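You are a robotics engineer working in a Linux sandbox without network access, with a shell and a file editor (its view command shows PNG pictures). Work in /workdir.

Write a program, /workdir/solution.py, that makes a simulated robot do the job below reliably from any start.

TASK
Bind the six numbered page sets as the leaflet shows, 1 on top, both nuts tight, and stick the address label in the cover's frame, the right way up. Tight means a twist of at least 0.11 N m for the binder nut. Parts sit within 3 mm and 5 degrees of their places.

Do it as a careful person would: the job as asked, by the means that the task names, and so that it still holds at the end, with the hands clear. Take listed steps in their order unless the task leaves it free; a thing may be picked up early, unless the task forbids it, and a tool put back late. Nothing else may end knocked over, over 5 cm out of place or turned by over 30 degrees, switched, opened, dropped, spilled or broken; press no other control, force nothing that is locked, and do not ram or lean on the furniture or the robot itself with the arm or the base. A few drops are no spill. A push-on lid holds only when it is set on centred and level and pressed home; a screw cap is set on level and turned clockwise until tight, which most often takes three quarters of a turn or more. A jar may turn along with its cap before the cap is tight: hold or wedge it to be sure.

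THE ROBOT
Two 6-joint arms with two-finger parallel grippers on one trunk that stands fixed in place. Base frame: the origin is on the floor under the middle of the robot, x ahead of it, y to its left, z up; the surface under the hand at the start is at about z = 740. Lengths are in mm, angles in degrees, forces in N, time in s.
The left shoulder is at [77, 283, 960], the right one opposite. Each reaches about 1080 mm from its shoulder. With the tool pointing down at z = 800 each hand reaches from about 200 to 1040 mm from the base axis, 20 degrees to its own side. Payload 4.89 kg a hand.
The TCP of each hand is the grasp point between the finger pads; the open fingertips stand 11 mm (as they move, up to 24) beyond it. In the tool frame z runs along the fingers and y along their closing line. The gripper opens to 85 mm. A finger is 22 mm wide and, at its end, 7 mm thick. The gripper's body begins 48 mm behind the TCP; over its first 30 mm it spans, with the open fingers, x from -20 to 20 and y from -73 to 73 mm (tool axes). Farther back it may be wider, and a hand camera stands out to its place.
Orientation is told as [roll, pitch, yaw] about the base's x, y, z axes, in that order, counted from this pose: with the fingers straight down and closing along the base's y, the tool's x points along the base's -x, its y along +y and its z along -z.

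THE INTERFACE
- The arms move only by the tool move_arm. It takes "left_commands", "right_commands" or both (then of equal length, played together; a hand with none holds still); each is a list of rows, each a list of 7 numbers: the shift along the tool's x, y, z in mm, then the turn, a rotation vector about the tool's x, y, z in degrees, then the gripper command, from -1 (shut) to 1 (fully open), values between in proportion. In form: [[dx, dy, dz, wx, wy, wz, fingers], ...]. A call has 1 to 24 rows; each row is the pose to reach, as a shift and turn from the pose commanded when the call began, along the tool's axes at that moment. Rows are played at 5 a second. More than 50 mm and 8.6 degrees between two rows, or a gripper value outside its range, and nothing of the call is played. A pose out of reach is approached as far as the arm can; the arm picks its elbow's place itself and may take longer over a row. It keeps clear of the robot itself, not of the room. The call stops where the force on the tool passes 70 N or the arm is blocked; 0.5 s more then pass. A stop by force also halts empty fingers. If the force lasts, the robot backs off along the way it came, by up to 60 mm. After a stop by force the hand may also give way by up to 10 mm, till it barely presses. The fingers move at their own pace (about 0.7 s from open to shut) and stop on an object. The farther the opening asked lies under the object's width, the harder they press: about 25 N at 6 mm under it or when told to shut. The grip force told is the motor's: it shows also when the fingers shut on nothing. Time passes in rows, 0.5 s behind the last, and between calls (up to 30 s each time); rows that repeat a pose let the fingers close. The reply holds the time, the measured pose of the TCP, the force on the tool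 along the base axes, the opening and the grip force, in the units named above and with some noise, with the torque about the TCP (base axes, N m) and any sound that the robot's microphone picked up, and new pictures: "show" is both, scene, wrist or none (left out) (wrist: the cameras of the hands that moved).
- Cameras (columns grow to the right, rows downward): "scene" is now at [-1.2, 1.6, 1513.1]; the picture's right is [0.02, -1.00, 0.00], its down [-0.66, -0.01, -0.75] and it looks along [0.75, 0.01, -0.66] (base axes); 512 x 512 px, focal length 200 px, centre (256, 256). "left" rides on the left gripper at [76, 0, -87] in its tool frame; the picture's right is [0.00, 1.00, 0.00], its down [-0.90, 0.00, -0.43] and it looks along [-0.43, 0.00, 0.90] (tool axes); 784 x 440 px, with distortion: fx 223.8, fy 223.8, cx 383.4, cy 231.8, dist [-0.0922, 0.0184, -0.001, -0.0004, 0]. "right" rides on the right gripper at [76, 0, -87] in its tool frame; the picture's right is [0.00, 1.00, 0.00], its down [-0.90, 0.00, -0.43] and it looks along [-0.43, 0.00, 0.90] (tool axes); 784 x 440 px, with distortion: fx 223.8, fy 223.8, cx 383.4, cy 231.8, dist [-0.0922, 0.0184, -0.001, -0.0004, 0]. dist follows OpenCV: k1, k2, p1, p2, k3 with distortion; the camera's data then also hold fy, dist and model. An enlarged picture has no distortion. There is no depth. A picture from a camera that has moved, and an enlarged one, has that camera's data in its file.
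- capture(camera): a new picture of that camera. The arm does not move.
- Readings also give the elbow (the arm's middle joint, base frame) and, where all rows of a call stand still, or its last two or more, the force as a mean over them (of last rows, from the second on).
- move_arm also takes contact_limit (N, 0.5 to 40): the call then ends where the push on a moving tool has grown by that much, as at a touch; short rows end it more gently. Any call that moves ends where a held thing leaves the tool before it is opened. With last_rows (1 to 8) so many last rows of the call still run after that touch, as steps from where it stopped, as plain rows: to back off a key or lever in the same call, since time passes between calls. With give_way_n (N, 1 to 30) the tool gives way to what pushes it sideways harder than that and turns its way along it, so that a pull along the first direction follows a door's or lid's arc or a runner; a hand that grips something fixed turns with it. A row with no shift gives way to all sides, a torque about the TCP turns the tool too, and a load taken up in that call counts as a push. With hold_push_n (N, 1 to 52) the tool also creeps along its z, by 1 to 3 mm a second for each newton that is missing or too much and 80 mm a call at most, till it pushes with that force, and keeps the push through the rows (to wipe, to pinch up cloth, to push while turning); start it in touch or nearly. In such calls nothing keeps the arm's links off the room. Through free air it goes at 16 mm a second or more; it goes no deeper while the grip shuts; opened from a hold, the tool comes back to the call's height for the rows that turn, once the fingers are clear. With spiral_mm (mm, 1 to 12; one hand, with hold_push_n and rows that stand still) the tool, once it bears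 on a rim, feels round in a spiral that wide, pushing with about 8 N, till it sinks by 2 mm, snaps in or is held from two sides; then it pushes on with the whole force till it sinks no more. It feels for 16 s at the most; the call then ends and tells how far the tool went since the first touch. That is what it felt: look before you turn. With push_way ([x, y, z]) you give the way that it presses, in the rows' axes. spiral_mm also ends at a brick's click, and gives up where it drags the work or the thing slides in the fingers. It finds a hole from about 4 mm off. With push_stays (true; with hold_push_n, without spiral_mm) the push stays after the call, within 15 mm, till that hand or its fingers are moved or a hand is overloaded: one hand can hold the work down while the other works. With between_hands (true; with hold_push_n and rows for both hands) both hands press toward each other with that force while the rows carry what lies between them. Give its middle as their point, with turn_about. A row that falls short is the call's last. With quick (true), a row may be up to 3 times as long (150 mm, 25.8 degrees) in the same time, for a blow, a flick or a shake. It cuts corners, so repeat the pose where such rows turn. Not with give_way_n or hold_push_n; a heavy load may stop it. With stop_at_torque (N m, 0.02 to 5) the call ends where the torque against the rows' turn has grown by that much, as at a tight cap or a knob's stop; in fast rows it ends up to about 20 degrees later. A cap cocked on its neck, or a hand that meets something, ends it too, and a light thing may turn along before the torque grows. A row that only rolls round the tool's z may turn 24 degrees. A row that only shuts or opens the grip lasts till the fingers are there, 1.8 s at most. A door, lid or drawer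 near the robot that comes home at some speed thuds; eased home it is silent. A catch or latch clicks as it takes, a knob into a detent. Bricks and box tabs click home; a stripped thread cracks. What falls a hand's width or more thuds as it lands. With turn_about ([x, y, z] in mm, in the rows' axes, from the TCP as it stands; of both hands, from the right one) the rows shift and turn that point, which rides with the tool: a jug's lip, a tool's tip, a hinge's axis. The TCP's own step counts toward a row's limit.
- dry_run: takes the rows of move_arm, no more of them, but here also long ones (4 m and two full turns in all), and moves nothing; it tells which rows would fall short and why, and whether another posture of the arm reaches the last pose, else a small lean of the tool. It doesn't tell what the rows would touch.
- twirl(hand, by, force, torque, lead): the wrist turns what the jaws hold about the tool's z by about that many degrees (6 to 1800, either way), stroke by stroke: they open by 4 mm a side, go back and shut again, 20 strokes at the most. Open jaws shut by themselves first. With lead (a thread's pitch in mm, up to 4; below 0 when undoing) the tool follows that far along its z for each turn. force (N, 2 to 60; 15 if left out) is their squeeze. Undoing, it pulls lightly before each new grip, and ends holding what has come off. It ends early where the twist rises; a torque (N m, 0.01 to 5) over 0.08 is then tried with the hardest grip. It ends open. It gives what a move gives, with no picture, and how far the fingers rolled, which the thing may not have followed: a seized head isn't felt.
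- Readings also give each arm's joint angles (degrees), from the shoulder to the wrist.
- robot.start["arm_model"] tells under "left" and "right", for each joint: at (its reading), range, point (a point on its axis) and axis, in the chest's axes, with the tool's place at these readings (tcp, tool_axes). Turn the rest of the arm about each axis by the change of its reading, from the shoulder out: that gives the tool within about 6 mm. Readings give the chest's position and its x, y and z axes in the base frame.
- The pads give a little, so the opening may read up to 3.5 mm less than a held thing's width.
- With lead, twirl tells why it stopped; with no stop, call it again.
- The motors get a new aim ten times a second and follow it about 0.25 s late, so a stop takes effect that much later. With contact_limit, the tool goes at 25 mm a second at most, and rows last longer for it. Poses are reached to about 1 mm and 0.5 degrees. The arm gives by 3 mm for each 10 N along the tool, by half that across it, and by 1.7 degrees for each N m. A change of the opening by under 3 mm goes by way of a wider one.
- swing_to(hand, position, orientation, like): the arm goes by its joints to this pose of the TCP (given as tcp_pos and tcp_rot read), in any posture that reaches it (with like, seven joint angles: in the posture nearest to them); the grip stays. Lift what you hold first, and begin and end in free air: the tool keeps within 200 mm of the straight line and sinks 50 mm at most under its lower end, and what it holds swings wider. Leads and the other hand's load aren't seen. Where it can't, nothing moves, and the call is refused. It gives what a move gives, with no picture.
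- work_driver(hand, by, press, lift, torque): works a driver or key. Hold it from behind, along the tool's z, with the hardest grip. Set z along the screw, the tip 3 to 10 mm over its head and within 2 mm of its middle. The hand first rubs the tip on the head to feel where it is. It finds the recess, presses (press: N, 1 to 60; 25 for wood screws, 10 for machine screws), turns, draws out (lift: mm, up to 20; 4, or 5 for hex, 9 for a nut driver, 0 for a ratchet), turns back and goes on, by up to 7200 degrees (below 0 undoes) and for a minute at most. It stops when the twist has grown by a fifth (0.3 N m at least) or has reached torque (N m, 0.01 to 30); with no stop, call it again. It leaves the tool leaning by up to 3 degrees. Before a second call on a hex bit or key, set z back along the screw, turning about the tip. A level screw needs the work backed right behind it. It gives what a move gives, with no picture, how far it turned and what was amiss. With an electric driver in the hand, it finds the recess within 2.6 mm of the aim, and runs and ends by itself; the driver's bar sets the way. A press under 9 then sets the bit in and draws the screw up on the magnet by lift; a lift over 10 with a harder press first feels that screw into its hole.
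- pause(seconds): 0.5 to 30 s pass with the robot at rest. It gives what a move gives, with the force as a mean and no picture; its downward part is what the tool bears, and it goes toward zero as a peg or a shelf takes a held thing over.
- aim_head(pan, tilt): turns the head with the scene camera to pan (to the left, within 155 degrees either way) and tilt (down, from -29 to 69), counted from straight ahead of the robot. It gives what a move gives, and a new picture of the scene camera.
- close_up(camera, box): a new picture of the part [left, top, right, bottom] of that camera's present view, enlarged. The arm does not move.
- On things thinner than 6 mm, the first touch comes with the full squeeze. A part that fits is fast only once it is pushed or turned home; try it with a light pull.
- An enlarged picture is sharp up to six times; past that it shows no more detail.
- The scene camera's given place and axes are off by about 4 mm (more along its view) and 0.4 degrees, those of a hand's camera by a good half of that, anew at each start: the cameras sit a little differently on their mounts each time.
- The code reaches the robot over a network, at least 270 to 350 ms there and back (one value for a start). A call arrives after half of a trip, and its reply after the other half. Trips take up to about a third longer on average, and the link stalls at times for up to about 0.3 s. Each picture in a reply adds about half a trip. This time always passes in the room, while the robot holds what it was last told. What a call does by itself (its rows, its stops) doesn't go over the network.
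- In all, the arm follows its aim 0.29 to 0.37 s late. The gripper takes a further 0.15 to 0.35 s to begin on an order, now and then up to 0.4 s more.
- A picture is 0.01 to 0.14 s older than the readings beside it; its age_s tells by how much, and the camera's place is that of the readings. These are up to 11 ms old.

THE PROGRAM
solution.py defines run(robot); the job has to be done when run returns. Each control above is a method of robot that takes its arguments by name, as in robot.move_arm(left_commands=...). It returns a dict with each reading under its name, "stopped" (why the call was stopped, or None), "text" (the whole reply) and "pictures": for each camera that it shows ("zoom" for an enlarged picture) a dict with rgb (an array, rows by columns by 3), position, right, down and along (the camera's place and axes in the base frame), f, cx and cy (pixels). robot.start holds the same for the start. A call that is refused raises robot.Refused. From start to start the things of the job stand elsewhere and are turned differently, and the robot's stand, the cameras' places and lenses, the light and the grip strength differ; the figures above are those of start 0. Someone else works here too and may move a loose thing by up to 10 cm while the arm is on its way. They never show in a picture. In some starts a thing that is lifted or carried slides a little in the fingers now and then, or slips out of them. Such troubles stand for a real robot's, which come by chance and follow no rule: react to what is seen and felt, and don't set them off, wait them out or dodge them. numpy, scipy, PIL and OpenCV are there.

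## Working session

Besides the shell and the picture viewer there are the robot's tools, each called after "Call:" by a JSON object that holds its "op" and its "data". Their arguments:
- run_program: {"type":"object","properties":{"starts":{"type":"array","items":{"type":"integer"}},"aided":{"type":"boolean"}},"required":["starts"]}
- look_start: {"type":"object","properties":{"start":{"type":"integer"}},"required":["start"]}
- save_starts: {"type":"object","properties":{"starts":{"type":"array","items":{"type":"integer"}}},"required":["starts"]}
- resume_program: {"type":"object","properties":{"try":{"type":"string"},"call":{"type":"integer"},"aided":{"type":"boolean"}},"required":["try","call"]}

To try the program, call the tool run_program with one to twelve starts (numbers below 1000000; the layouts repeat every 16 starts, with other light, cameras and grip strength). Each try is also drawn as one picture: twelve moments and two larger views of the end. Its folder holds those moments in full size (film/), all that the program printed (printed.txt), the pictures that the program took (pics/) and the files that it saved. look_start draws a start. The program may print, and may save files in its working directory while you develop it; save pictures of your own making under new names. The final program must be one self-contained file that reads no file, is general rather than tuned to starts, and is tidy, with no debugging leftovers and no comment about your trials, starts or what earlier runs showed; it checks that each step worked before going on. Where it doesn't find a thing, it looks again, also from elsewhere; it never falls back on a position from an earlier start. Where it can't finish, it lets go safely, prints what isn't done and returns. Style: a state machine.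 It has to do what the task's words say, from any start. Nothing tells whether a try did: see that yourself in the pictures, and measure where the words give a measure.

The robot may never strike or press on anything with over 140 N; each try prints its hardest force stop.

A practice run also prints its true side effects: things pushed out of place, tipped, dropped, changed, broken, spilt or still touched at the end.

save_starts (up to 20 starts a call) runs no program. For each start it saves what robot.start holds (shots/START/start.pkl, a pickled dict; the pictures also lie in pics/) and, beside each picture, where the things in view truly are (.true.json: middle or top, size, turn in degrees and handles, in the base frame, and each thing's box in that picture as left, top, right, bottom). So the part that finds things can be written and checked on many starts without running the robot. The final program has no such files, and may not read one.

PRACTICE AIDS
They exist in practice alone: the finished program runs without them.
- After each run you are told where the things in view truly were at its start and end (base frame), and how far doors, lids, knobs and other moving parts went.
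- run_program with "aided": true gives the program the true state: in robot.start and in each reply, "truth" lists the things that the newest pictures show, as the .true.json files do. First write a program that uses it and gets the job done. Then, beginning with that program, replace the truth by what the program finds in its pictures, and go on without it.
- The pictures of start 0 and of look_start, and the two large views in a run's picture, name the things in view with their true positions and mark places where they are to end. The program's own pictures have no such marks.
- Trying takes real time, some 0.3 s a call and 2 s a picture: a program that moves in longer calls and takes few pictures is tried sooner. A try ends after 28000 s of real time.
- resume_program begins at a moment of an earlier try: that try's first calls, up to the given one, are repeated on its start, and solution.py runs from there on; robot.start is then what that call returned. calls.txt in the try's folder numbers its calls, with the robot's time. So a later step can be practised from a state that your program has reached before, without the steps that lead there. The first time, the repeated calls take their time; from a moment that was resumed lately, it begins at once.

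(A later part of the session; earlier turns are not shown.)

```bash
cd /workdir; sed -n 1,360p src/d_job.py
```

```text
# ---------------------------------------------------------------- the job

# A loose part: how it is found, its sizes, and its shape as spheres along its x axis.
Kind = namedtuple("Kind", "name shape turns thick width opening spheres")
CLAMP_BAR = Kind("clamp bar", BAR, 90, BAR_THICK, BAR_WIDTH, 30.0, [(a, 0, 5, 9) for a in range(-66, 67, 22)])
BINDER_NUT = Kind("nut", NUT, 0, NUT_THICK, NUT_WIDTH, 38.0, [(0, 0, 7, 10)])

# A way to hold a part: the hand, its pose counted from the part, where it takes the part,
# and the heading at which it sets it on the binder.
Grasp = namedtuple("Grasp", "hand grip pick heading")


def nearer_hand(point):
    return min((RIGHT, LEFT), key=lambda hand: norm(point - SHOULDER[hand]))


def spheres_at(pose, kind):
    return np.array([(*pose.at(*sphere[:3]), sphere[3]) for sphere in kind.spheres])


def approach(hand, pose):
    """The corridor along the fingers."""
    return corridor(hand, pose, -pose.R[:, 2])


class Job:
    """The state machine. Each state does one step, checks it and returns the next state."""

    def __init__(self, robot):
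        self.rig = Rig(robot)
        self.posts = None           # midway between the posts' tips, x away from the robot
        self.rack = self.slots = None
        self.label = None
        self.grasp = None           # how the part in hand is held
        self.calibrated = False
        self.sheets_on = 0
        self.bar_on = False
        self.nuts_on = self.nuts_tight = 0
        self.label_on = False

    def run(self):
        state, setbacks = self.survey, Counter()
        while state:
            try:
                state = state()
            except Setback as setback:
                print(f"{state.__name__}: {setback}")
                step = tuple(self.undone())
                setbacks[step] += 1
                if state == self.finish:
                    break
                state = self.recover if setbacks[step] < 4 else self.finish
        undone = self.undone()
        print("Not done: " + ", ".join(undone) if undone else "The binder is bound and labelled.")

    def undone(self):
        steps = [sheet.name for sheet in SHEETS[self.sheets_on:]] + ["clamp bar"] * (not self.bar_on)
        return steps + ["nut"] * (2 - self.nuts_tight) + ["label"] * (not self.label_on)

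    def next_step(self):
        if not self.calibrated:
            return self.survey
        if self.sheets_on < len(SHEETS):
            return self.thread_sheet if self.grasp else self.pick_sheet
        if not self.label:
            return self.find_feeder
        if not self.bar_on:
            return self.set_bar if self.grasp else self.pick_bar
        if self.nuts_tight < self.nuts_on:
            return self.turn_nut
        if self.nuts_on < 2:
            return self.set_nut if self.grasp else self.pick_nut
        if not self.label_on:
            return self.lay_label if self.grasp else self.peel_label
        return self.finish

    def recover(self):
        """Take stock of what is in hand, draw empty hands back and go on from there."""
        rig = self.rig
        rig.call("pause", seconds=1.0)
        if self.grasp and self.nuts_tight < 2 and rig.width(self.grasp.hand) < 0.9:
            print("The part has slipped out of the fingers.")
            self.grasp = None
        for hand in (LEFT, RIGHT):
            if not (self.grasp and self.grasp.hand == hand):
                rig.withdraw(hand)
        return self.next_step()

    def finish(self):
        """Set down whatever is still in hand, and put both hands out of the way."""
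        rig = self.rig
        if self.grasp:
            rig.lower(self.grasp.hand, rig.pose(self.grasp.hand).p[2] - TABLE, 4, step=5)
        for hand in (LEFT, RIGHT):
            rig.withdraw(hand)
        rig.park(LEFT, RIGHT)
        return None

    # ------------------------------------------------------------ finding things

    def overviews(self):
        """Pictures of the table with the point each one shows: from the head, then from the hands."""
        rig = self.rig
        rig.park(LEFT, RIGHT)
        for y in (-150, -500, 200, 500):
            point = vec(860, y, 770)
            yield rig.look("scene", point, 330), point
        middle = self.posts.p[1] if self.posts else 0.0
        for x, aside in ((980, -30), (900, -330), (700, -150), (900, 300), (700, 200), (780, -560)):
            point = vec(x, middle + aside, TABLE)
            hand = nearer_hand(point)
            if rig.visit(hand, point, -150, 400, 24):
                yield rig.look(hand, point, 260), point

    def candidates(self, shape, height, angles, least):
        """Places on the table that look like a shape, found view by view."""
        for picture, point in self.overviews():
            for hit in find(picture, shape, level(*point[:2], height), (290, 250), angles, 3):
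                if hit.score > least:
                    yield hit.pose

    def survey(self):
        rig = self.rig
        for hand in (LEFT, RIGHT):
            rig.move(hand, within_reach(hand, rig.aim[hand].at_height(1160)), rig.home(hand))
        rig.aim_head(0, 42)
        binder = next(self.candidates(BINDER, BACK_COVER, span(15, 1), 0.5), None)
        if not binder:
            raise Setback("the binder is not in sight")
        self.set_posts(binder.at_height(POST_RIM) @ level(POST_BEHIND))
        behind = (binder @ level(220)).at_height(TABLE)
        leaflet = find(rig.look("scene", behind.p, 420), LEAFLET, behind, (120, 220), span(30, 3))[0]
        if leaflet.score > 0.5:
            rig.obstacles["leaflet"] = Box(leaflet.pose @ Pose(vec(60, 0, 128), turn(Y, 20)), vec(15, 215, 145))
        for side in (1, -1):
            around = binder @ level(-100, 310 * side)
            rack = find_rack(rig.look("scene", around.at(100, 0, 80), 300), around, (130, 170))
            if rack:
                self.set_rack(*rack)
                return self.calibrate
        raise Setback("the rack's tabs are not in sight")

    def set_posts(self, posts):
        self.posts = posts
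        self.rig.obstacles.update(cradle=block(posts, 29, -90, 122, 808),
                                  stack=block(posts, 14, -154, 107, COVER_TOP + 1, 795),
                                  posts=block(posts, 12, -12, 54, 843))

    def set_rack(self, rack, slots):
        self.rack, self.slots = rack, slots
        full = self.sheets_on < len(SHEETS)
        self.rig.obstacles["rack"] = block(rack, 230, -30, 108 if full else 75, 936 if full else 815)

    def calibrate(self):
        """Learn how each hand's camera sits, and with it the exact places of the posts and the rack."""
        rig = self.rig
        self.calibrate_camera(LEFT)
        middle = self.rack.at_height(915).at(3 * SLOT_PITCH, 0, 0)
        rig.travel(LEFT, Pose(middle + self.rack.R @ vec(-170, 0, 165), tool_axes(self.rack.yaw, 10, 0)))
        rack = find_rack(rig.look(LEFT, middle, 130), self.rack, (45, 45))
        if not rack or rack[1] != self.slots:
            raise Setback("the head and the hand read the tabs differently")
        self.set_rack(*rack)
        self.calibrate_camera(RIGHT)
        self.calibrated = True
        return self.pick_sheet

    def calibrate_camera(self, hand):
        rig = self.rig
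        rig.mount[hand] = level()
        sightings = []
        for view in ((90, 165, 15), (-90, 165, 15), WATCHING):
            if not rig.visit(hand, self.posts.p, *view):
                raise Setback("the posts are out of reach")
            picture = rig.look(hand, self.posts.p, 55 if sightings else 70)
            rough = find(picture, POST_PAIR, self.posts, 10 if sightings else 25, span(4, 1))[0]
            tips = find_post_tips(picture, rough.pose)
            if not tips:
                raise Setback("the posts are not in sight")
            sightings.append((picture.camera, tips))
            self.set_posts(pair_pose(*tips, Z))
        rig.mount[hand], posts = fit_mount(sightings, self.posts)
        self.set_posts(posts)

    def follow_posts(self, picture):
        """The binder has some play in its cradle, so the posts are measured anew for each part."""
        tips = find_post_tips(picture, self.posts)
        NOTE("posts", tips and pair_pose(*tips, Z).p - self.posts.p, tips and norm(tips[1] - tips[0]))
        if tips and abs(norm(tips[1] - tips[0]) - 2 * POST_ASIDE) < 1.5:
            self.set_posts(pair_pose(*tips, Z))

    # ------------------------------------------------------------ page sets and cover

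    def over_posts(self, height, behind=0.0):
        """A sheet's pose with its holes at a height over the posts and its held edge raised."""
        return self.posts.at_height(height) @ Pose(behind * X, turn(Y, 13))

    def watch_posts(self):
        """Have the right hand look down on the posts."""
        rig = self.rig
        view = rig.viewpoint(RIGHT, self.posts.p, *WATCHING)
        if norm(view.p - rig.pose(RIGHT).p) > 25:
            rig.travel(RIGHT, view)

    def pick_sheet(self):
        rig = self.rig
        self.watch_posts()
        slot = self.slots[self.sheets_on]
        top = (self.rack @ level(slot * SLOT_PITCH - 2)).at_height(FIRST_SLOT_TOP + slot * SLOT_RISE)
        standing = top @ Pose((HOLE_INSET - SHEET_DEPTH) * Z, turn(Y, 90))

        def lifted(shift, lean):
            foot = standing.at(HOLE_INSET, 0, 0) + top.R @ shift
            return Pose(foot, top.R @ turn(Y, 90 - lean)) @ level(-HOLE_INSET)

        for aslant in (0, 10, 20, 30):
            axes = turn(X, -aslant) @ tool_axes(0, 0, 90)
            pick = top @ Pose(-18.5 * Z - FINGERTIP * axes[:, 2], axes)
            if reachable(LEFT, lifted(20 * Z, 1.5) @ standing.inverse() @ pick, 8):
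                break
        hovers = [top @ Pose(shift, turn(Y, -lean)) @ top.inverse() @ pick
                  for shift, lean in ((vec(-30, 0, 95), 18), (vec(0, 0, 42), 6))]
        rig.opening[LEFT] = 18.0
        rig.travel(LEFT, within_reach(LEFT, hovers[0]))
        rig.move(LEFT, hovers[1])
        if rig.touch(LEFT, pick, 8, step=15) is not None:
            raise Setback("the fingers met something over the rack")
        if not 0.9 < rig.fingers(LEFT, 0) < 4.5:
            raise Setback("no sheet is between the fingers")
        self.grasp = Grasp(LEFT, standing.inverse() @ rig.pose(LEFT), pick, self.posts.yaw)
        ways = [lifted(vec(*shift), lean) for shift, lean in (
            ((0, 0, 20), 1.5), ((0, 0, 44), 4), ((6, 0, 80), 10), ((5, 0, 125), 25), ((0, 0, 185), 45))]
        ways += [self.posts.at_height(height) @ Pose(vec(x, y, 0), turn(Y, slope))
                 for x, y, height, slope in ((-175, 200, 970, 25), (-175, 60, 950, 14), (-130, 0, 875, 13))]
        ways.append(self.over_posts(848, -30))
        rig.move(LEFT, *[within_reach(LEFT, way @ self.grasp.grip) for way in ways])
        return self.thread_sheet

    def measure_sheet(self):
        """Hold the sheet just short of the posts, and see where both are. Returns the grip."""
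        rig = self.rig
        hover = self.over_posts(848, -30) @ self.grasp.grip
        if not rig.arrived(LEFT, hover):
            rig.move(LEFT, rig.aim[LEFT].at_height(hover.p[2]), hover)
        face = rig.pose(LEFT) @ self.grasp.grip.inverse() @ level(z=SHEET_THICK / 2)
        picture = rig.look(RIGHT, (face.p + self.posts.p) / 2, 65)
        self.follow_posts(picture)
        holes = find_holes(picture, face, 18, 10)
        if not holes:
            raise Setback("the sheet's holes are not in sight")
        NOTE("holes", holes.p - face.p, holes.yaw - face.yaw)
        self.grasp = self.grasp._replace(grip=(holes @ level(z=-SHEET_THICK / 2)).inverse() @ rig.pose(LEFT))
        return self.grasp.grip

    def thread_sheet(self):
        rig = self.rig
        self.watch_posts()
        for offset in ((0, 0), (0, 0), (1.5, 0), (-1.5, 0), (0, 1.5), (0, -1.5)):
            grip = self.measure_sheet()
            rig.move(LEFT, self.over_posts(843, -8) @ grip)
            rig.settle(LEFT, self.over_posts(840) @ level(*offset) @ grip, grip.inverse().p)
            free = rig.torque(LEFT, rig.pose(LEFT).p)
            rig.shift(LEFT, -10 * Z, step=3, rest=2)
            if abs((rig.torque(LEFT, rig.pose(LEFT).p) - free) @ self.posts.R[:, 1]) < 0.15:
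                break
        else:
            raise Setback("the holes do not go over the posts")
        low = self.over_posts(BACK_COVER + self.sheets_on * SHEET_THICK + 7)
        rig.shift(LEFT, (low.p[2] - 830) * Z, step=4)
        rig.fingers(LEFT, 10)
        self.grasp = None
        clear = low @ level(-50) @ grip
        rig.move(LEFT, clear, step=10)
        raised = self.posts.R @ turn(Y, 15) @ self.posts.R.T @ clear.R
        rig.move(LEFT, Pose(clear.p + self.posts.R @ vec(-90, 60, 100), raised))
        return self.check_sheet

    def check_sheet(self):
        sheet = SHEETS[self.sheets_on]
        height = BACK_COVER + (self.sheets_on + 1) * SHEET_THICK
        place = (self.posts @ level(HOLE_INSET - SHEET_DEPTH / 2)).at_height(height)
        hit = find(self.rig.look(RIGHT, place.p, 125), lying(sheet), place, 15, span(6, 1))[0]
        NOTE("sheet", sheet.name, hit.score, hit.pose.p - place.p, hit.pose.yaw - place.yaw)
        if hit.score < 0.35 or norm(hit.pose.p - place.p) > 5:
            raise Setback(f"{sheet.name} does not lie in its place")
        self.sheets_on += 1
        self.set_rack(self.rack, self.slots)
        return self.next_step()

    # ------------------------------------------------------------ picking loose parts

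    def find_feeder(self):
        for label in self.candidates(LABEL, LABEL_ON_FEEDER, span(60, 3), 0.67):
            self.set_label(label)
            return self.pick_bar
        raise Setback("the label is not in sight")

    def set_label(self, label):
        self.label = label
        self.rig.obstacles["feeder"] = block(label, 112, -14, 62, 816)
        self.rig.obstacles["label"] = Box(label, vec(36, 52, 2))

    def measure(self, kind, hand, guess, reach):
        """The exact pose of a part that lies within reach of a guess, or None."""
        picture = self.rig.look(hand, guess.p, kind.shape.half[0] / 2 + reach + 10)
        top = guess.at_height(TABLE + kind.thick)
        rough = find(picture, kind.shape, top.moved(-2 * Z), reach, span(kind.turns, 3))[0]
        top = rough.pose.at_height(top.p[2])
        if kind is BINDER_NUT:
            hole = find(picture, NUT_HOLE, top, 6)[0]
            exact = hole.pose if hole.score > 0.3 else None
        else:
            holes = find_holes(picture, top @ level(yaw=-90), 14, 5)
            exact = holes and holes @ level(yaw=90)
        NOTE(kind.name, rough.score, rough.pose.p, exact and exact.p, exact and exact.yaw)
        return exact.at_height(TABLE) if exact and rough.score > 1.3 else None

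    def locate(self, kind):
        """Search the table for a part, and make sure of it with a close look."""
        for guess in self.candidates(kind.shape, TABLE + 0.7 * kind.thick, span(kind.turns, 3), 1.75):
            hand = nearer_hand(guess.p)
            if self.rig.visit(hand, guess.p, -150, 220, 27):
                part = self.measure(kind, hand, guess, 45)
                if part:
                    return part
        raise Setback(f"the {kind.name} is not to be found")

    def seat(self, kind, heading):
        """Where the bar or the next nut is to be set on."""
        if kind is CLAMP_BAR:
            return level(*self.posts.p[:2], COVER_TOP, heading)
        return level(*self.posts.at(0, POST_ASIDE * (1 if self.nuts_tight else -1), 0)[:2], NUT_START, heading)

    def pinches(self, kind, part):
        """Ways to pinch a part, the handiest first: the hand, the grip, the part's pose and headings to set it on."""
        if kind is CLAMP_BAR:
            for tilt, hand, end in itertools.product((15, 5, 25, 35), (RIGHT, LEFT), (0, 180)):
                yield hand, pinch(tilt, 180), part @ level(yaw=end), self.posts.yaw + vec(90, -90)
            return
        choices = itertools.product((RIGHT, LEFT), (0, 10, 18, 25, 32, 40), (0, 180), span(165, 15))
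        for hand, tilt, spin, aside in sorted(
                choices, key=lambda c: c[1] + abs(c[3]) / 10 + c[2] / 40 + 12 * (c[0] == LEFT)):
            yield (hand, pinch(tilt, spin), level(*part.p, outward(hand, part.p) + aside),
                   outward(hand, self.seat(kind, 0).p) + vec(0, -25, 25))

    def plan_pick(self, kind, part):
        """The first pinch that the arm reaches with room to spare, else the roomiest; or None."""
        best, best_room = None, 5.0
        for hand, grip, lying_at, headings in self.pinches(kind, part):
            ways = approach(hand, lying_at @ grip)
            headings = [heading for heading in headings
                        if all(reachable(hand, (self.seat(kind, heading) @ grip).moved(rise * Z)) for rise in (0, 28))]
            if headings and all(reachable(hand, way) for way in ways[:2]):
                rows = [ways[0], *route(hand, ways[0], ways[1:], 15)]
                room = min(self.rig.room(rows, kind.opening), self.rig.room(rows, 0, spheres_at(grip.inverse(), kind)) + 5)
                if room > best_room:
                    best, best_room = Grasp(hand, grip, ways[0], headings[0]), room
            if best_room > 10:
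                break
        return best
```

```bash
cd /workdir; sed -n 360,700p src/d_job.py; cat src/z_dev.py
```

```text
        return best

    def drag_paths(self, kind, part):
        """Shifts that slide a part into the open: back from the binder, along it, then any way."""
        spheres, boxes = spheres_at(level(), kind) * (1, 1, 1, 0.8), self.rig.obstacles.values()
        paths = [np.cumsum([0 * X, back * X, aside * Y, length * turn(Z, angle) @ X], axis=0)
                 for back, aside, length, angle in itertools.product(
                     (0, 55), span(320, 64), (70, 110, 150), range(0, 360, 20))]
        paths.sort(key=lambda path: np.linalg.norm(np.diff(path, axis=0), axis=1).sum()
                   + 10 * max(880, norm((part.p + path[-1] - SHOULDER[RIGHT])[:2])))
        least = min(5, clearance([part], spheres, boxes) - 1)
        for path in paths:
            places = [part.moved(shift) for shift in polyline(path)]
            if (spheres_at(places[-1], kind)[:, 0].min() > self.posts.p[0] - TABLE_EDGE + 35
                    and clearance(places[-1:], spheres, boxes) > 20 and clearance(places, spheres, boxes) > least):
                yield path

    def presses(self, kind, part):
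        """The hands and poses that can put shut fingertips on top of a part."""
        spots = sorted((0.94 * sphere[0] for sphere in kind.spheres), key=abs)
        for tilt, along, hand, aside, spin in itertools.product(
                range(12, 62, 8), spots, (RIGHT, LEFT), (0, -25, 25), (90, 180)):
            point = part.at(along, 0, kind.thick)
            press = pressing(point, tool_axes(outward(hand, point) + aside, tilt, spin))
            if reachable(hand, press) and self.rig.room(approach(hand, press), 0) > 8:
                yield hand, press

    def plan_drag(self, kind, part):
        """The hand, its pose on the part, and shifts that bring the part within reach or at least nearer."""
        presses, paths = list(self.presses(kind, part)), list(self.drag_paths(kind, part))
        enough = (path for path in paths[:30] if self.plan_pick(kind, part.moved(path[-1])))
        for path in itertools.chain(enough, paths):
            for hand, press in presses:
                rows = [press.moved(shift) for shift in polyline([*path, path[-1] + 40 * Z])]
                if self.rig.room(rows, 0) > 8 and all(reachable(hand, press.moved(shift)) for shift in path):
                    return hand, press, path[1:]
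        raise Setback(f"the {kind.name} is out of reach")

    def drag(self, kind, part):
        """Slide a part that cannot be pinched where it lies, with the fingertips on top of it."""
        rig = self.rig
        hand, press, shifts = self.plan_drag(kind, part)
        NOTE("drag", hand, press.p, shifts)
        ways = approach(hand, press)
        rig.park(other(hand))
        rig.opening[hand] = 0.0
        rig.travel(hand, ways[4])
        rig.move(hand, ways[3], ways[2], ways[1], press.moved(7 * Z))
        if rig.touch(hand, press.moved(-5 * Z), 3) is None:
            raise Setback(f"the {kind.name} is not under the fingertips")
        rig.wipe(hand, [rig.aim[hand].moved(shift) for shift in shifts], 6)
        rig.withdraw(hand)

    def pick_part(self, kind):
        rig = self.rig
        for _ in range(4):
            part = self.locate(kind)
            grasp = self.plan_pick(kind, part)
            if grasp:
                break
            self.drag(kind, part)
        else:
            raise Setback(f"the {kind.name} is still out of reach")
        hand, ways = grasp.hand, approach(grasp.hand, grasp.pick)
        rig.park(other(hand))
        rig.opening[hand] = kind.opening
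        rig.travel(hand, ways[4])
        rig.move(hand, ways[3], ways[2])
        part = grasp.pick @ grasp.grip.inverse()
        seen = self.measure(kind, hand, part, 25)
        if not seen or norm(seen.p - part.p) > 8 or norm(turn_vector(part.R.T @ seen.R)) > 8:
            raise Setback(f"the {kind.name} has been moved")
        ways = approach(hand, seen @ grasp.grip)
        rig.move(hand, ways[1])
        if (rig.touch(hand, ways[0], 6, step=5) or 0) > 3:
            raise Setback("the fingers came down on something")
        if abs(rig.fingers(hand, 0) - kind.width + 0.8) > 2.5:
            raise Setback(f"the {kind.name} is not between the fingers")
        too_high = (rig.pose(hand) @ grasp.grip.inverse()).p[2] - TABLE
        self.grasp = grasp._replace(grip=grasp.grip.moved(too_high * Z), pick=ways[0])
        rig.move(hand, *ways[1:], step=30)

    def set_on(self, kind, goal, depth):
        """Lower the part in hand over the post tips until it has sunk by a depth, and let go of it."""
        rig = self.rig
        hand, grip = self.grasp[:2]

        def sunk():
            NOTE("sunk", POST_TOP - (rig.pose(hand) @ grip.inverse()).p[2], (rig.pose(hand) @ grip.inverse()).p - goal.p)
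            return POST_TOP - (rig.pose(hand) @ grip.inverse()).p[2]

        hover = goal.at_height(POST_TOP + 4) @ grip
        rig.move(hand, hover.moved(5 * Z))
        rig.settle(hand, hover, grip.inverse().p)
        rig.lower(hand, depth + 8, 4, step=2)
        if sunk() < 1.8:
            rig.feel_for_hole(hand)
        if sunk() < depth - 1.2:
            rig.move(hand, hover.moved(5 * Z))
            raise Setback(f"the {kind.name} does not go over the post")
        rig.fingers(hand, kind.opening)
        self.grasp = None
        rig.move(hand, *corridor(hand, rig.aim[hand])[1:3])

    # ------------------------------------------------------------ clamp bar

    def pick_bar(self):
        self.pick_part(CLAMP_BAR)
        return self.set_bar

    def set_bar(self):
        rig = self.rig
        hand, grip, _, heading = self.grasp
        beside = (self.seat(CLAMP_BAR, heading) @ grip).moved(self.posts.R @ vec(-60, 0, 26))
        rig.travel(hand, corridor(hand, beside)[2], spheres_at(grip.inverse(), CLAMP_BAR))
        rig.move(hand, beside)
        face = rig.pose(hand) @ grip.inverse() @ level(z=BAR_THICK, yaw=-90)
        picture = rig.look(hand, (face.p + self.posts.p) / 2, 70)
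        self.follow_posts(picture)
        holes = find_holes(picture, face, 14, 2)
        if not holes:
            raise Setback("the bar's holes are not in sight")
        NOTE("bar in hand", face.inverse().at(*holes.p), holes.yaw - face.yaw)
        self.grasp = self.grasp._replace(grip=(holes @ level(z=-BAR_THICK, yaw=90)).inverse() @ rig.pose(hand))
        seat = self.seat(CLAMP_BAR, self.posts.yaw + 90 * np.sign(math.sin(math.radians(heading - self.posts.yaw))))
        self.set_on(CLAMP_BAR, seat, POST_TOP - COVER_TOP - 1.5)
        top = seat.moved(BAR_THICK * Z)
        hit = find(rig.look(hand, top.p, 75), BAR_ON_COVER, top, 10, span(4, 1))[0]
        NOTE("bar on", hit.score, hit.pose.p - top.p, hit.pose.yaw - top.yaw)
        self.bar_on = True
        return self.pick_nut

    # ------------------------------------------------------------ nuts

    def pick_nut(self):
        self.pick_part(BINDER_NUT)
        return self.set_nut

    def set_nut(self):
        rig = self.rig
        hand, grip, _, heading = self.grasp
        ways = corridor(hand, self.seat(BINDER_NUT, heading) @ grip)
        rig.travel(hand, ways[3], spheres_at(grip.inverse(), BINDER_NUT))
        rig.move(hand, ways[2], ways[1])
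        top = rig.pose(hand) @ grip.inverse() @ level(z=NUT_THICK)
        hole = find(rig.look(hand, top.p, 25), NUT_HOLE, top, 8)[0]
        NOTE("nut in hand", hole.score, top.inverse().at(*hole.pose.p))
        if hole.score < 0.3:
            raise Setback("the nut's hole is not in sight")
        self.grasp = self.grasp._replace(grip=grip.moved(-top.inverse().at(*hole.pose.p)[0] * X))
        self.set_on(BINDER_NUT, self.seat(BINDER_NUT, heading), POST_TOP - NUT_START)
        self.follow_nut(hand, NUT_START)
        self.nuts_on += 1
        return self.turn_nut

    def follow_nut(self, hand, height):
        """See that the nut sits on its post at this height, and where the post now is."""
        top = self.seat(BINDER_NUT, 0).at_height(height + NUT_THICK)
        hole = find(self.rig.look(hand, top.p, 25), NUT_HOLE, top, 6)[0]
        NOTE("nut on post", hole.score, hole.pose.p - top.p)
        if hole.score < 0.3:
            raise Setback("the nut is not on its post")
        self.set_posts(self.posts.moved(hole.pose.p - top.p))

    def plan_strokes(self, post):
        """The hand, its grip and the headings between which it can turn the nut."""
        hands = sorted((RIGHT, LEFT), key=lambda hand: norm(self.rig.pose(hand).p - post))
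        for tilt, hand in itertools.product((0, 8, 14, 20, 26, 32), hands):
            middle, grip = outward(hand, post), pinch(tilt, 0)
            for half in (120, 90, 60):
                poses = [level(*post[:2], NUT_START, middle + aside) @ grip for aside in span(half, 15)]
                if (all(reachable(hand, pose, 8) for pose in poses)
                        and self.rig.room([pose.moved(20 * Z) for pose in poses], BINDER_NUT.opening) > 8):
                    return hand, grip, middle + half, middle - half
        raise Setback("no hand can turn the nut")

    def turn_nut(self):
        rig = self.rig
        post = self.seat(BINDER_NUT, 0).p
        hand, grip, first, last = self.plan_strokes(post)
        seated = COVER_TOP + BAR_THICK
        turned = 0.0

        def holding(heading):
            sunk = THREAD_PITCH * (turned + first - heading) / 360
            return level(*post[:2], max(seated, NUT_START - sunk), heading) @ grip

        def arc(start, end, pitch):
            return [holding(angle) for angle in np.linspace(start, end, math.ceil(abs(end - start) / pitch) + 1)[1:]]

        def twist():
            return rig.torque(hand, post)[2]

        def stroke():
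            """Grip the nut and turn it. Returns the heading reached and whether the nut is tight."""
            heading, idle, firm = first, twist(), 0
            if abs(rig.fingers(hand, 0) - NUT_WIDTH + 0.8) > 3:
                raise Setback("the nut is not between the fingers")
            while heading > last + 6 and firm < 2:
                if twist() - idle < TIGHT / 2:
                    if not rig.play(hand, arc(heading, last, 8), stop_at_torque=0.13):
                        return last, False
                    heading = (first + last) / 2 + (level(yaw=-(first + last) / 2) @ rig.pose(hand) @ grip.inverse()).yaw
                heading -= 6
                rig.move(hand, holding(heading), rest=3)
                NOTE("creep", turned + first - heading, twist() - idle)
                firm = firm + 1 if twist() - idle > TIGHT else 0
            return heading, firm == 2

        rig.park(other(hand))
        rig.opening[hand] = BINDER_NUT.opening
        ways = corridor(hand, holding(first))
        rig.travel(hand, ways[2])
        rig.move(hand, ways[1])
        rig.move(hand, ways[0], step=8, rest=3)
        while turned < 10 * 360:
            heading, tight = stroke()
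            rig.fingers(hand, BINDER_NUT.opening)
            if tight:
                rig.move(hand, *corridor(hand, rig.aim[hand])[1:3])
                self.follow_nut(hand, seated)
                self.nuts_tight += 1
                return self.next_step()
            turned += first - heading
            rig.follow(hand, arc(heading, first, 24) + [holding(first)] * 3, quick=True)
        raise Setback("the nut turns without getting tight")

    # ------------------------------------------------------------ label

    def frame(self):
        return (self.posts @ level(-FRAME_AHEAD)).at_height(COVER_TOP)

    def fingertip_pose(self, frame):
        """A function that puts the left hand's shut fingertips at a point over the frame."""
        for tilt in range(12, 45, 3):
            axes = tool_axes(outward(LEFT, frame.p), tilt, -90)
            if reachable(LEFT, Pose(frame.at(30, -42, 20) - FINGERTIP * axes[:, 2], axes), 8):
                break
        return lambda *point: pressing(frame.at(*point), axes)

    def label_view(self):
        return self.rig.viewpoint(LEFT, self.frame().p, -150, 215, 18)

    def peel_label(self):
        rig = self.rig
        rig.visit(RIGHT, self.label.p, 90, 210, 15)
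        picture = rig.look(RIGHT, self.label.p, 130)
        rough = find(picture, LABEL, self.label, 110, span(45, 3))[0]
        exact = find(rig.look(RIGHT, rough.pose.p, 70), LABEL_EDGES, rough.pose, 8, span(5, 0.5))[0]
        NOTE("label", rough.score, exact.score, exact.pose.p, exact.pose.yaw)
        if rough.score < 0.6 or exact.score < 0.4:
            raise Setback("the label is not where it was")
        self.set_label(exact.pose)
        axes = tool_axes(0, 72, 90)
        grip = Pose(vec(-11.3, -45, 0.3) - 30 * axes[:, 2], axes)
        pick = self.label @ grip
        standoff = self.label @ level(-45) @ grip
        rig.opening[RIGHT] = 24.0
        rig.travel(RIGHT, self.label @ level(-70, 0, 90) @ grip)
        rig.move(RIGHT, self.label @ level(-55, 0, 45) @ grip)
        again = find(rig.look(RIGHT, self.label.p, 60), LABEL, self.label, 40, span(20, 2))[0]
        NOTE("label again", again.score, again.pose.p - self.label.p, again.pose.yaw - self.label.yaw)
        rig.move(RIGHT, standoff)
        rig.move(RIGHT, pick, step=10)
        rig.fingers(RIGHT, 0)
        for rise in (3, 6, 12):
            rig.move(RIGHT, pick.moved(rise * Z), step=1.5)
        if rig.force(RIGHT)[2] < -4:
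            raise Setback("the label does not come off")
        rig.move(RIGHT, pick.moved(70 * Z), step=10)
        self.grasp = Grasp(RIGHT, grip, pick, self.posts.yaw)
        return self.lay_label

    def lay_label(self):
        rig = self.rig
        frame, grip = self.frame(), self.grasp.grip
        rig.opening[LEFT] = 85.0
        rig.travel(LEFT, self.label_view())
        hit = find(rig.look(LEFT, frame.p, 65), FRAME, frame, 8, span(4, 0.5))[0]
        NOTE("frame", hit.score, hit.pose.p - frame.p, hit.pose.yaw - frame.yaw)
        frame = hit.pose
        tip = self.fingertip_pose(frame)
        aim = frame @ level(yaw=1.5)
        rig.move(RIGHT, aim @ level(-70, -60, 70) @ grip, aim @ level(0, 0, 45) @ grip)
        rig.move(RIGHT, aim @ level(0, 0, 9) @ grip, step=6)
        for _ in range(3):
            hit = find(rig.look(LEFT, frame.p, 65), LABEL_CORNER, frame.moved(1.5 * Z), 15, span(12, 0.5))[0]
            NOTE("corner", hit.score, frame.inverse().at(*hit.pose.p), hit.pose.yaw - frame.yaw)
            break
        rig.opening[LEFT] = 0.0
        rig.move(LEFT, within_reach(LEFT, tip(0, 35, 70)), tip(0, 20, 16))
        rig.lower(LEFT, 20, 3)
        rig.play(LEFT, [rig.aim[LEFT]] * 6, hold_push_n=8, push_stays=True)
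        rig.fingers(RIGHT, 5)
        self.grasp = None
        held = rig.aim[RIGHT]
        rig.move(RIGHT, held @ level(z=-25), step=3)
        rig.move(RIGHT, held @ level(z=-70), (held @ level(z=-110)).moved(frame.R @ vec(0, -120, 60)))
        self.label = frame
        return self.press_label

    def press_label(self):
        rig = self.rig
        frame = self.label
        tip = self.fingertip_pose(frame)
        height = (frame.inverse().at(*rig.pose(LEFT).p) - frame.inverse().at(*tip(0, 20, 0).p))[2]
        for strokes in (((0, 0), (26, 0), (-26, 0), (-26, -20), (26, -20), (26, -39), (-26, -39), (0, -39)),
                        ((0, 0), (0, 20), (26, 20), (-26, 20), (-26, 39), (26, 39), (0, 39))):
            rig.follow(LEFT, route(LEFT, rig.aim[LEFT], [tip(a, b, height) for a, b in strokes], 7), hold_push_n=8, push_stays=True)
        rig.move(LEFT, rig.aim[LEFT].moved(15 * Z), within_reach(LEFT, tip(0, 35, 70)))
        rig.opening[LEFT] = 85.0
        rig.move(LEFT, self.label_view())
        return self.inspect

    def inspect(self):
        rig = self.rig
        picture = rig.look(LEFT, self.label.p, 70)
        frame = find(picture, FRAME, self.label, 8, span(4, 0.5))[0]
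        label = find(picture, LABEL_EDGES, frame.pose.moved(0.3 * Z), 10, span(8, 0.5))[0]
        NOTE("end", frame.score, label.score, frame.pose.inverse().at(*label.pose.p), label.pose.yaw - frame.pose.yaw)
        self.label_on = True
        return self.finish


def run(robot):
    Job(robot).run()


# ---- dev tail
import pickle, traceback, base64
np.set_printoptions(precision=2, suppress=True, linewidth=200)
LOG = open('log.txt', 'w')
NCALL = [0]
def NOTE(*a):
    print('   #', *[round(v, 3) if isinstance(v, float) else v for v in a], file=LOG, flush=True)
_call = Rig.call
def call(self, control, **kw):
    r = _call(self, control, **kw)
    NCALL[0] += 1
    hs = [h for h in (LEFT, RIGHT) if h + '_commands' in kw]
    if hs:
        h = hs[0]
        print(NCALL[0], r['time'], h[0], len(kw[h + '_commands']), r[h + '_tcp_pos'], r[h + '_tcp_rot'], 'F', r[h + '_contact_force'], 'T', r[h + '_ft_torque'], 'w', r[h + '_width'],
              (r['stopped'] or '')[:110], *[l for l in r['text'].split('\n') if 'sound' in l.lower() or 'microphone' in l.lower()], file=LOG, flush=True)
    else:
        print(NCALL[0], r.get('time'), control, kw.get('camera', ''), file=LOG, flush=True)
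    for t in self.now.pop('truth', []) if self.now is not self.robot.start else []:
        key = (t['name'], tuple(t['centre']), t['yaw'], t['tilt'])
        if key not in SEEN:
            SEEN.add(key); print('      T', *key, t['foot_top_z'], file=LOG, flush=True)
    return r
SEEN = set()
Rig.call = call
def wrap(name):
    f = getattr(Job, name)
    def g(self):
        print('==', name, 'after call', NCALL[0], file=LOG, flush=True)
        d = {k: v for k, v in self.__dict__.items() if k != 'rig'}
        r = {k: v for k, v in self.rig.__dict__.items() if k not in ('robot', 'now', 'lens')}
        r['lens'] = {c: {k: (v if k != 'rgb' else v.shape) for k, v in l.items()} for c, l in self.rig.lens.items()}
        with np.printoptions(precision=6, threshold=99999, linewidth=99999):
            print(NCALL[0], repr((name, d, r)).replace('\n', ' '), file=open('states.txt', 'a'))
        try:
            return f(self)
        except Setback as e:
            print('!! SETBACK', name, e, file=LOG, flush=True); raise
    g.__name__ = name
    setattr(Job, name, g)
for n in STATES if 'STATES' in globals() else 'recover finish survey calibrate pick_sheet thread_sheet check_sheet find_feeder pick_bar set_bar pick_nut set_nut turn_nut peel_label lay_label press_label inspect'.split():
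    if hasattr(Job, n): wrap(n)
array = np.array
float32 = np.float32
RESUME = None
def run(robot):
    if RESUME:
        robot.start = {**robot.pause(seconds=0.5), 'pictures': {}}
    job = Job(robot)
    if RESUME:
        NCALL[0], (name, d, r) = RESUME
        NCALL[0] += 1
        for l in r['lens'].values(): l['rgb'] = np.zeros(l['rgb'], np.uint8)
        job.__dict__.update(d); job.rig.__dict__.update(r)
        job.survey = getattr(job, name)
    job.run()
```

```bash
cd /workdir; cat dev/off.py; cat dev/t9.py; cat dev/t15.py; cat dev/lg.sh; ls runs | tail -30; ls dev; ls runs/034_start0 runs/034_start0/film; df -h /workdir | tail -1
```

```text
import sys,glob,json
exec(''.join(open('/workdir/src/'+f).read() for f in('a_base.py','b_vision.py','c_rig.py','d_job.py')))
from truth import L
from PIL import Image
np.set_printoptions(precision=2,suppress=True,linewidth=200)
def NOTE(*a): print('  #',*a)
def load(f,mount=None,cam=None):
    c=json.load(open(f.replace('.png','.json'))); c['rgb']=np.array(Image.open(f).convert('RGB'))
    cam=cam or 'scene'
    u=table_colour(log_colours({'rgb':np.array(Image.open(f.rsplit('/',1)[0]+f'/000_{cam}.png').convert('RGB'))}))
    return Picture(c,mount or level(),u)
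def zooms(run):
    """[(state, camera, file)]"""
    fs=sorted(glob.glob(f'/workdir/runs/{run}/pics/*zoom.png')); out=[]; st=None
    for l in open(f'/workdir/runs/{run}/log.txt'):
        if l.startswith('=='): st=l.split()[1]
        elif 'close_up' in l and len(out)<len(fs): out.append((st,l.split()[-1],fs[len(out)]))
    return out
array=np.array; float32=np.float32
def states(run):
    return [(int(l.split(' ',1)[0]),*eval(l.split(' ',1)[1])) for l in open(f'/workdir/runs/{run}/states.txt')]
def lay(run): return L[int(run.split('start')[1])%16]
from off import *
import off; off.NOTE=lambda *a: sc.append(round(a[1],2))
for run in ('030_start9','030_start14','030_start0','030_start7','030_start10'):
    zs=[z for z in zooms(run) if z[0]=='check_sheet']
    sts=[s for s in states(run) if s[1]=='check_sheet']
    posts=sts[0][2]['posts']; m=sts[0][3]['mount']['right']
    fs=[z[2] for z in zooms(run) if z[0]=='calibrate'][-1:]+[zs[2*k+1][2] for k in range(len(sts))]
    for f in fs:
        sc=[]
        pic=load(f,m,'right')
        t=find_post_tips(pic,posts)
        p=t and posts.inverse()@pair_pose(*t,Z)
        print(run,sc,t and (p.p[:2],round(p.yaw,2),round(norm(t[1]-t[0]),2)))
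from off import *
tiles=[]
for run in ('034_start1','034_start10','034_start14'):
    zs=[z for z in zooms(run) if z[0]=='calibrate']
    sts=states(run); s=[s for s in sts if s[1]=='calibrate'][0]; r=[s for s in sts if s[1]=='recover'][0]
    n=sum(1 for l in open(f'/workdir/runs/{run}/log.txt').read().split('!!')[0].split('== calibrate')[1].split('\n') if 'close_up' in l)
    z=zs[n-1]; pic=load(z[2],None,z[1]); posts=r[2]['posts']
    rough=find(pic,POST_PAIR,posts,25,span(4,1))[0]; print(run,n,z,rough.score,rough.pose.p,rough.pose.yaw)
    a,b=grid((12,12),0.15); row=[]
    for side in(-1,1):
        c,_=pic.flat(rough.pose@level(0,40*side),a,b)
        row+=[(np.exp(c)*60).clip(0,255).astype(np.uint8), np.dstack([standing_out(c,0)*255]*3).astype(np.uint8)]
    tiles.append(np.hstack(row))
Image.fromarray(np.vstack(tiles)).resize((966,725)).save('/tmp/tips.png')
#!/bin/bash
# lg.sh run from_pattern nlines [truth regex]
awk -v p="$2" '$0~p{on=1} on' /workdir/runs/$1/log.txt | grep -E "^[^ ]|   #|T .*(${4:-XXX})" | grep -v close_up | sed -E 's/stopped in row/STOP/; s/the force on the tool changed by as much as was asked.*/touch/; s/; the commanded.*//; s/, / /g' | cut -c1-${W:-170} | head -${3:-40}
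025_start24
025_start27
025_start28
025_start29
025_start30
025_start31
026_start10
026_start14
026_start3
026_start9
027_start9
028_start10
028_start14
028_start9
029_start9
030_start0
030_start10
030_start14
030_start7
030_start9
031_start3
032_start1
032_start7
033_start1
034_start0
034_start1
034_start10
034_start14
034_start3
034_start7
e1.py
e10.py
e11.py
e12.py
e13.py
e14.py
e15.py
e16.py
e17.py
e18.py
e19.py
e2.py
e3.py
e4.py
e5.py
e6.py
e7.py
e8.py
e9.py
kin.py
lg.sh
lib.py
lib2.py
mock.py
mont.py
off.py
ov.py
t1.py
t10.py
t11.py
t12.py
t13.py
t14.py
t15.py
t2.py
t3.py
t4.py
t5.py
t6.py
t7.py
t8.py
t9.py
truth.py
vis.py
runs/034_start0:
calls.txt
film
film.png
log.txt
pics
printed.txt
solution.py
states.txt

runs/034_start0/film:
00_0s.png
01_44s.png
02_69s.png
03_107s.png
04_159s.png
05_229s.png
06_285s.png
07_399s.png
08_566s.png
09_741s.png
10_825s.png
11_923s.png
/dev/vda        252G  2.2G   79G   3% /
```

View /workdir/runs/034_start0/film.png

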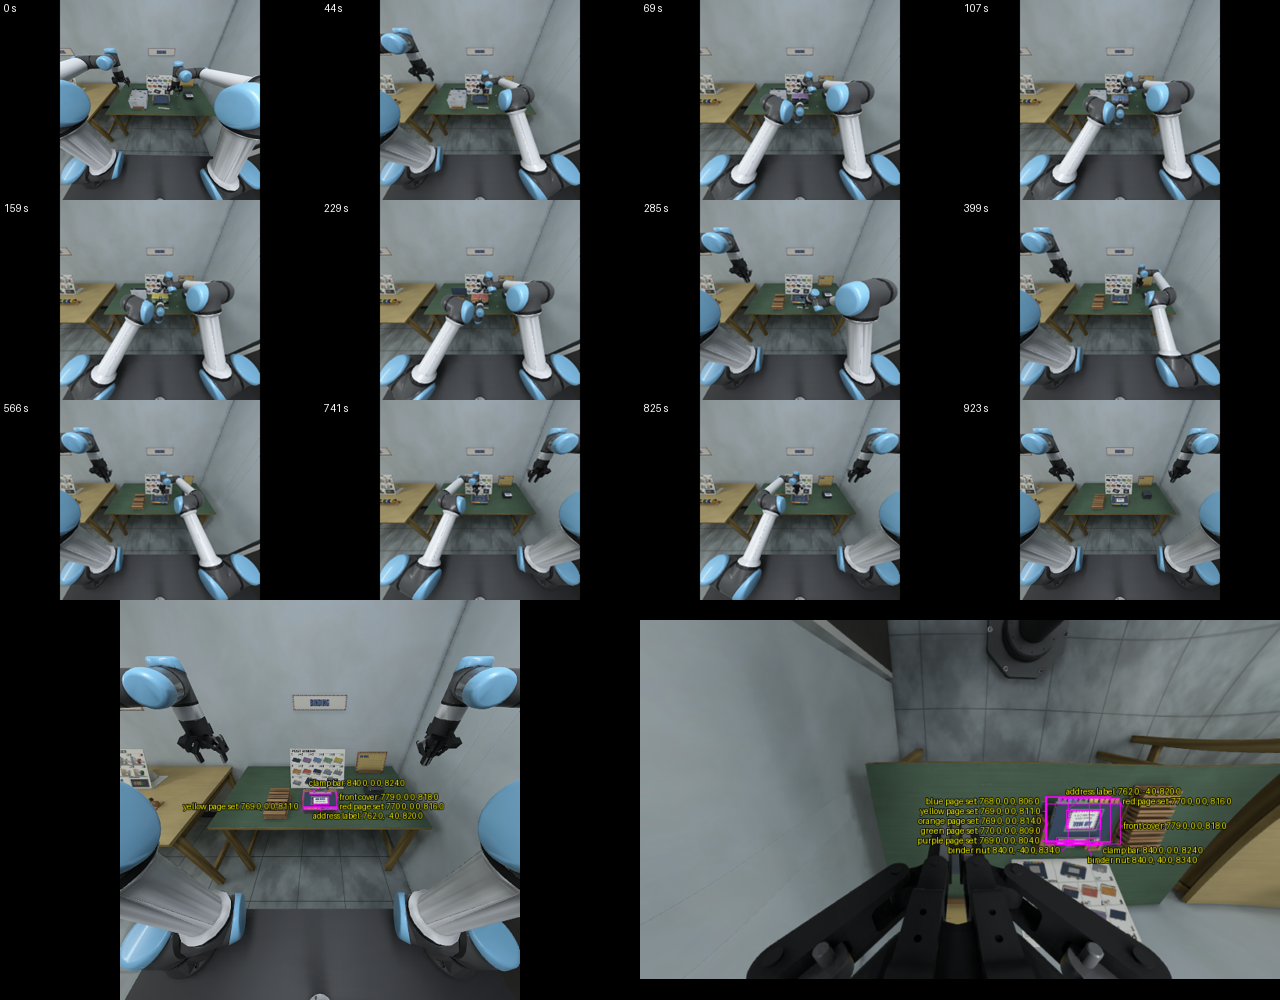

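```bash
cd /workdir/dev; cat mock.py; cat truth.py | head -40; cat mont.py
```

```text
import sys,time,pickle,inspect as insp
exec(''.join(open('/workdir/src/'+f).read() for f in('a_base.py','b_vision.py','c_rig.py','d_job.py')))
from truth import *
np.set_printoptions(precision=0,suppress=True,linewidth=200)
def NOTE(*a): pass
def state():
    return [f.function for f in insp.stack(0) if f.function in STATES_][0]
STATES_='survey calibrate pick_sheet thread_sheet check_sheet find_feeder pick_bar set_bar pick_nut set_nut turn_nut peel_label lay_label press_label inspect recover finish'.split()
class Mock:
    class Refused(Exception): pass
    def __init__(s,n):
        s.start=pickle.load(open('/workdir/shots/%d/start.pkl'%n,'rb')); s.r={k:v for k,v in s.start.items() if k!='pictures'}; s.r['stopped']=None
        s.drag=np.zeros(3); s.t=0; s.strokes=0; s.worst={}; s.n=n; s.calls=0; s.looks=0; s.z=0
    def flag(s,kind,v):
        k=(state(),kind); s.worst[k]=min(s.worst.get(k,1e9),round(v))
    def move_arm(s,left_commands=None,right_commands=None,**o):
        h=LEFT if left_commands else RIGHT; rows=left_commands or right_commands; rig=s.job.rig; st=state()
        assert 1<=len(rows)<=24
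        p0=rig.pose(h); prev=p0; k=3 if o.get('quick') else 1
        O=rig.pose(other(h)); so=hand_spheres(rig.opening[other(h)]); co=O.p+so[:,:3]@O.R.T
        for r in rows:
            p=p0@Pose(vec(*r[:3]),turn(vec(*r[3:6]),1)); d=prev.inverse()@p; tv=turn_vector(d.R)
            if norm(d.p)>50*k or (norm(tv)>8.6*k): s.flag('ROWLIMIT',-norm(tv))
            sp,j7=posture(h,p)
            if sp<3: s.flag('reach',sp)
            if abs(j7)>173: s.flag('spin',175-abs(j7))
            op=(r[6]+1)*42.5
            for name,b in rig.obstacles.items():
                if st in('pick_sheet',) and name=='rack' or st in('thread_sheet','pick_sheet','set_bar','set_nut','turn_nut','lay_label','press_label') and name in('stack','posts') or st=='peel_label' and name=='label': continue
                sph=hand_spheres(op); g=b.gap(p.p+sph[:,:3]@p.R.T,sph[:,3])
                if g<6: s.flag(name,g)
            w=p.at(0,0,-242); ww=w-SHOULDER[h]; sw=math.atan2(ww[1],ww[0])-math.asin(WRIST_ASIDE[h]/max(norm(ww[:2]),200)); ac=vec(-math.sin(sw),math.cos(sw),0); lk=np.cross(ac,p.R[:,2]); lk/=norm(lk)
            if (w+100*lk)[2]-40-740<30: s.flag('wrist1',(w+100*lk)[2]-780)
            sph=hand_spheres(op); c=p.p+sph[:,:3]@p.R.T
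            g=(np.linalg.norm(c[:,None]-co[None],axis=2)-sph[:,3][:,None]-so[:,3][None]).min()
            if g<25: s.flag('HANDS',g)
            prev=p
        s.t+=len(rows)*0.2+1; s.calls+=1
        s.r[h+'_tcp_pos']=list(p.p); s.r[h+'_tcp_rot']=list(Rotation.from_matrix(p.R@FINGERS_DOWN).as_euler('xyz',degrees=True))
        w={'pick_sheet':2.3,'thread_sheet':2.3,'pick_bar':17.7,'set_bar':17.7,'pick_nut':23,'set_nut':23,'turn_nut':23}.get(st,0.3)
        s.r[h+'_width']=max(op,w) if op<1 else op; s.r['stopped']=None
        if 'contact_limit' in o and (st in('set_nut','set_bar') or st.startswith('pick') and o['contact_limit']==3): s.r['stopped']='touch'
        if 'hold_push_n' in o and st.startswith('pick'): s.drag+=p.p-p0.p
        s.r['text']=''
        s.r[h+'_contact_force']=[0,0,0]; s.r[h+'_ft_torque']=[0,0,0]
        if 'stop_at_torque' in o:
            s.strokes+=1
            if s.strokes%10==0:
                s.r['stopped']='torque'; s.z=1; s.r[h+'_tcp_pos']=list(p0.p); s.r[h+'_tcp_rot']=list(Rotation.from_matrix(p0.R@FINGERS_DOWN).as_euler('xyz',degrees=True))
        if op>1: s.z=0
        if s.z: s.r[h+'_ft_torque']=[0,0,0.3]
        return dict(s.r)
    def pause(s,seconds): return dict(s.r)
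    def aim_head(s,**k): return dict(s.r,pictures={'scene':s.start['pictures']['scene']})
    def close_up(s,camera,box):
        s.looks+=1; s.t+=0.6
        return {'pictures':{'zoom':dict(s.start['pictures'][camera],rgb=np.zeros((20,20,3),np.uint8))}}
def run1(n):
    global find,find_holes,find_post_tips,find_rack,fit_mount
    lab,nuts,bar,B,lf=L[n]; m=Mock(n); j=m.job=Job(m)
    def find(pic,shape,plane,reach,angles=(0,),count=1):
        z=plane.p[2]
        if shape is BINDER: return [Hit(1,level(*B,z))]
        if shape is LEAFLET: return [Hit(1,level(lf[0],lf[1],740,lf[2]+90)@level(-96))]
        if shape is BAR and count>1: return [Hit(2,level(bar[0],bar[1],z,bar[2]).moved(m.drag))]
        if shape is NUT and count>1: return [Hit(2,level(*nuts[j.nuts_tight],z))]
        if shape is LABEL and count>1: return [Hit(2,level(lab[0],lab[1],z,lab[2]+90))]
        return [Hit(2,plane)]
    find_holes=lambda pic,plane,*a:plane
    find_post_tips=lambda pic,posts,*a:[posts.at(0,-40,0),posts.at(0,40,0)]
    find_rack=lambda *a:(level(B[0]-120,B[1]+290,800),[3,1,4,0,5,2,6])
    fit_mount=lambda s,p:(level(),p)
    t=time.time(); j.run()
    print(n,m.drag,'t',round(m.t),'calls',m.calls,'looks',m.looks,'cpu',round(time.time()-t),m.worst)
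if __name__=='__main__':
    for n in map(int,sys.argv[1:]) if sys.argv[1:] else range(16): run1(n)
import glob
# layout: label, nuts, bar, binder, leaflet
L={0:((882,-410,-88),[(714,-234),(956,-254)],(695,-38,-96),(810,0),(1083,18,-91)),
1:((835,-320,-69),[(740,-15),(751,-170)],(1001,58,109),(860,100),(1165,26,-88)),
2:((855,-332,-94),[(792,-148),(933,-111)],(688,8,-98),(810,50),(1117,-16,-80)),
3:((869,-389,-84),[(721,-178),(788,-243)],(921,-261,-22),(810,0),(1085,50,-90)),
4:((872,-302,-59),[(678,-109),(679,-270)],(772,-367,-105),(810,0),(1156,87,-79)),
5:((889,-350,-112),[(653,-236),(714,-103)],(840,-222,-5),(810,0),(1137,75,-71)),
6:((810,-345,-94),[(826,-108),(849,-242)],(864,-174,7),(810,50),(1105,98,-106)),
7:((771,-290,-98),[(726,-78),(778,-123)],(705,33,58),(810,50),(1032,-91,-96)),
8:((851,-256,-104),[(722,-109),(889,-136)],(683,-249,-51),(810,50),(1099,-66,-87)),
9:((874,-375,-105),[(752,-391),(816,-231)],(712,-232,72),(810,0),(1115,-70,-109)),
10:((743,-595,-75),[(765,-377),(843,-450)],(931,-78,104),(810,-200),(1147,-293,-85)),
11:((751,-423,-68),[(722,-148),(788,-271)],(940,-258,-20),(860,-50),(1203,7,-101)),
12:((876,-253,-89),[(715,-287),(832,-223)],(752,-115,1),(810,50),(1054,141,-90)),
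13:((786,-387,-98),[(846,-174),(850,-261)],(656,-106,-123),(810,0),(1092,68,-85)),
14:((724,-498,-78),[(702,-345),(807,-263)],(945,-340,67),(860,-100),(1165,-19,-70)),
15:((847,-417,-75),[(771,-440),(771,-378)],(707,-574,-107),(810,-100),(1118,-41,-109))}
SURV={int(d.split('start')[1])%16:sorted(glob.glob(d+'/pics/*zoom.png')) for d in glob.glob('/workdir/runs/024_*')+glob.glob('/workdir/runs/025_*')}
import sys
from PIL import Image, ImageDraw
def mont(files,out,cols=2,scale=1.0,rot=0):
    ims=[Image.open(f).convert('RGB').rotate(rot,expand=True) for f in files]
    ims=[i.resize((int(i.width*scale),int(i.height*scale)),Image.LANCZOS) for i in ims]
    w=max(i.width for i in ims);h=max(i.height for i in ims)
    rows=(len(ims)+cols-1)//cols
    W=Image.new('RGB',(w*cols,h*rows))
    for k,i in enumerate(ims):
        ImageDraw.Draw(i).text((3,3),'/'.join(files[k].split('/')[-3::2]),fill=(255,255,0))
        W.paste(i,((k%cols)*w,(k//cols)*h))
    W.save(out)
if __name__=='__main__':
    sc=sys.argv[3].split(',')
    mont(sys.argv[4:],sys.argv[1],int(sys.argv[2]),float(sc[0]),int(sc[1]) if len(sc)>1 else 0)
```

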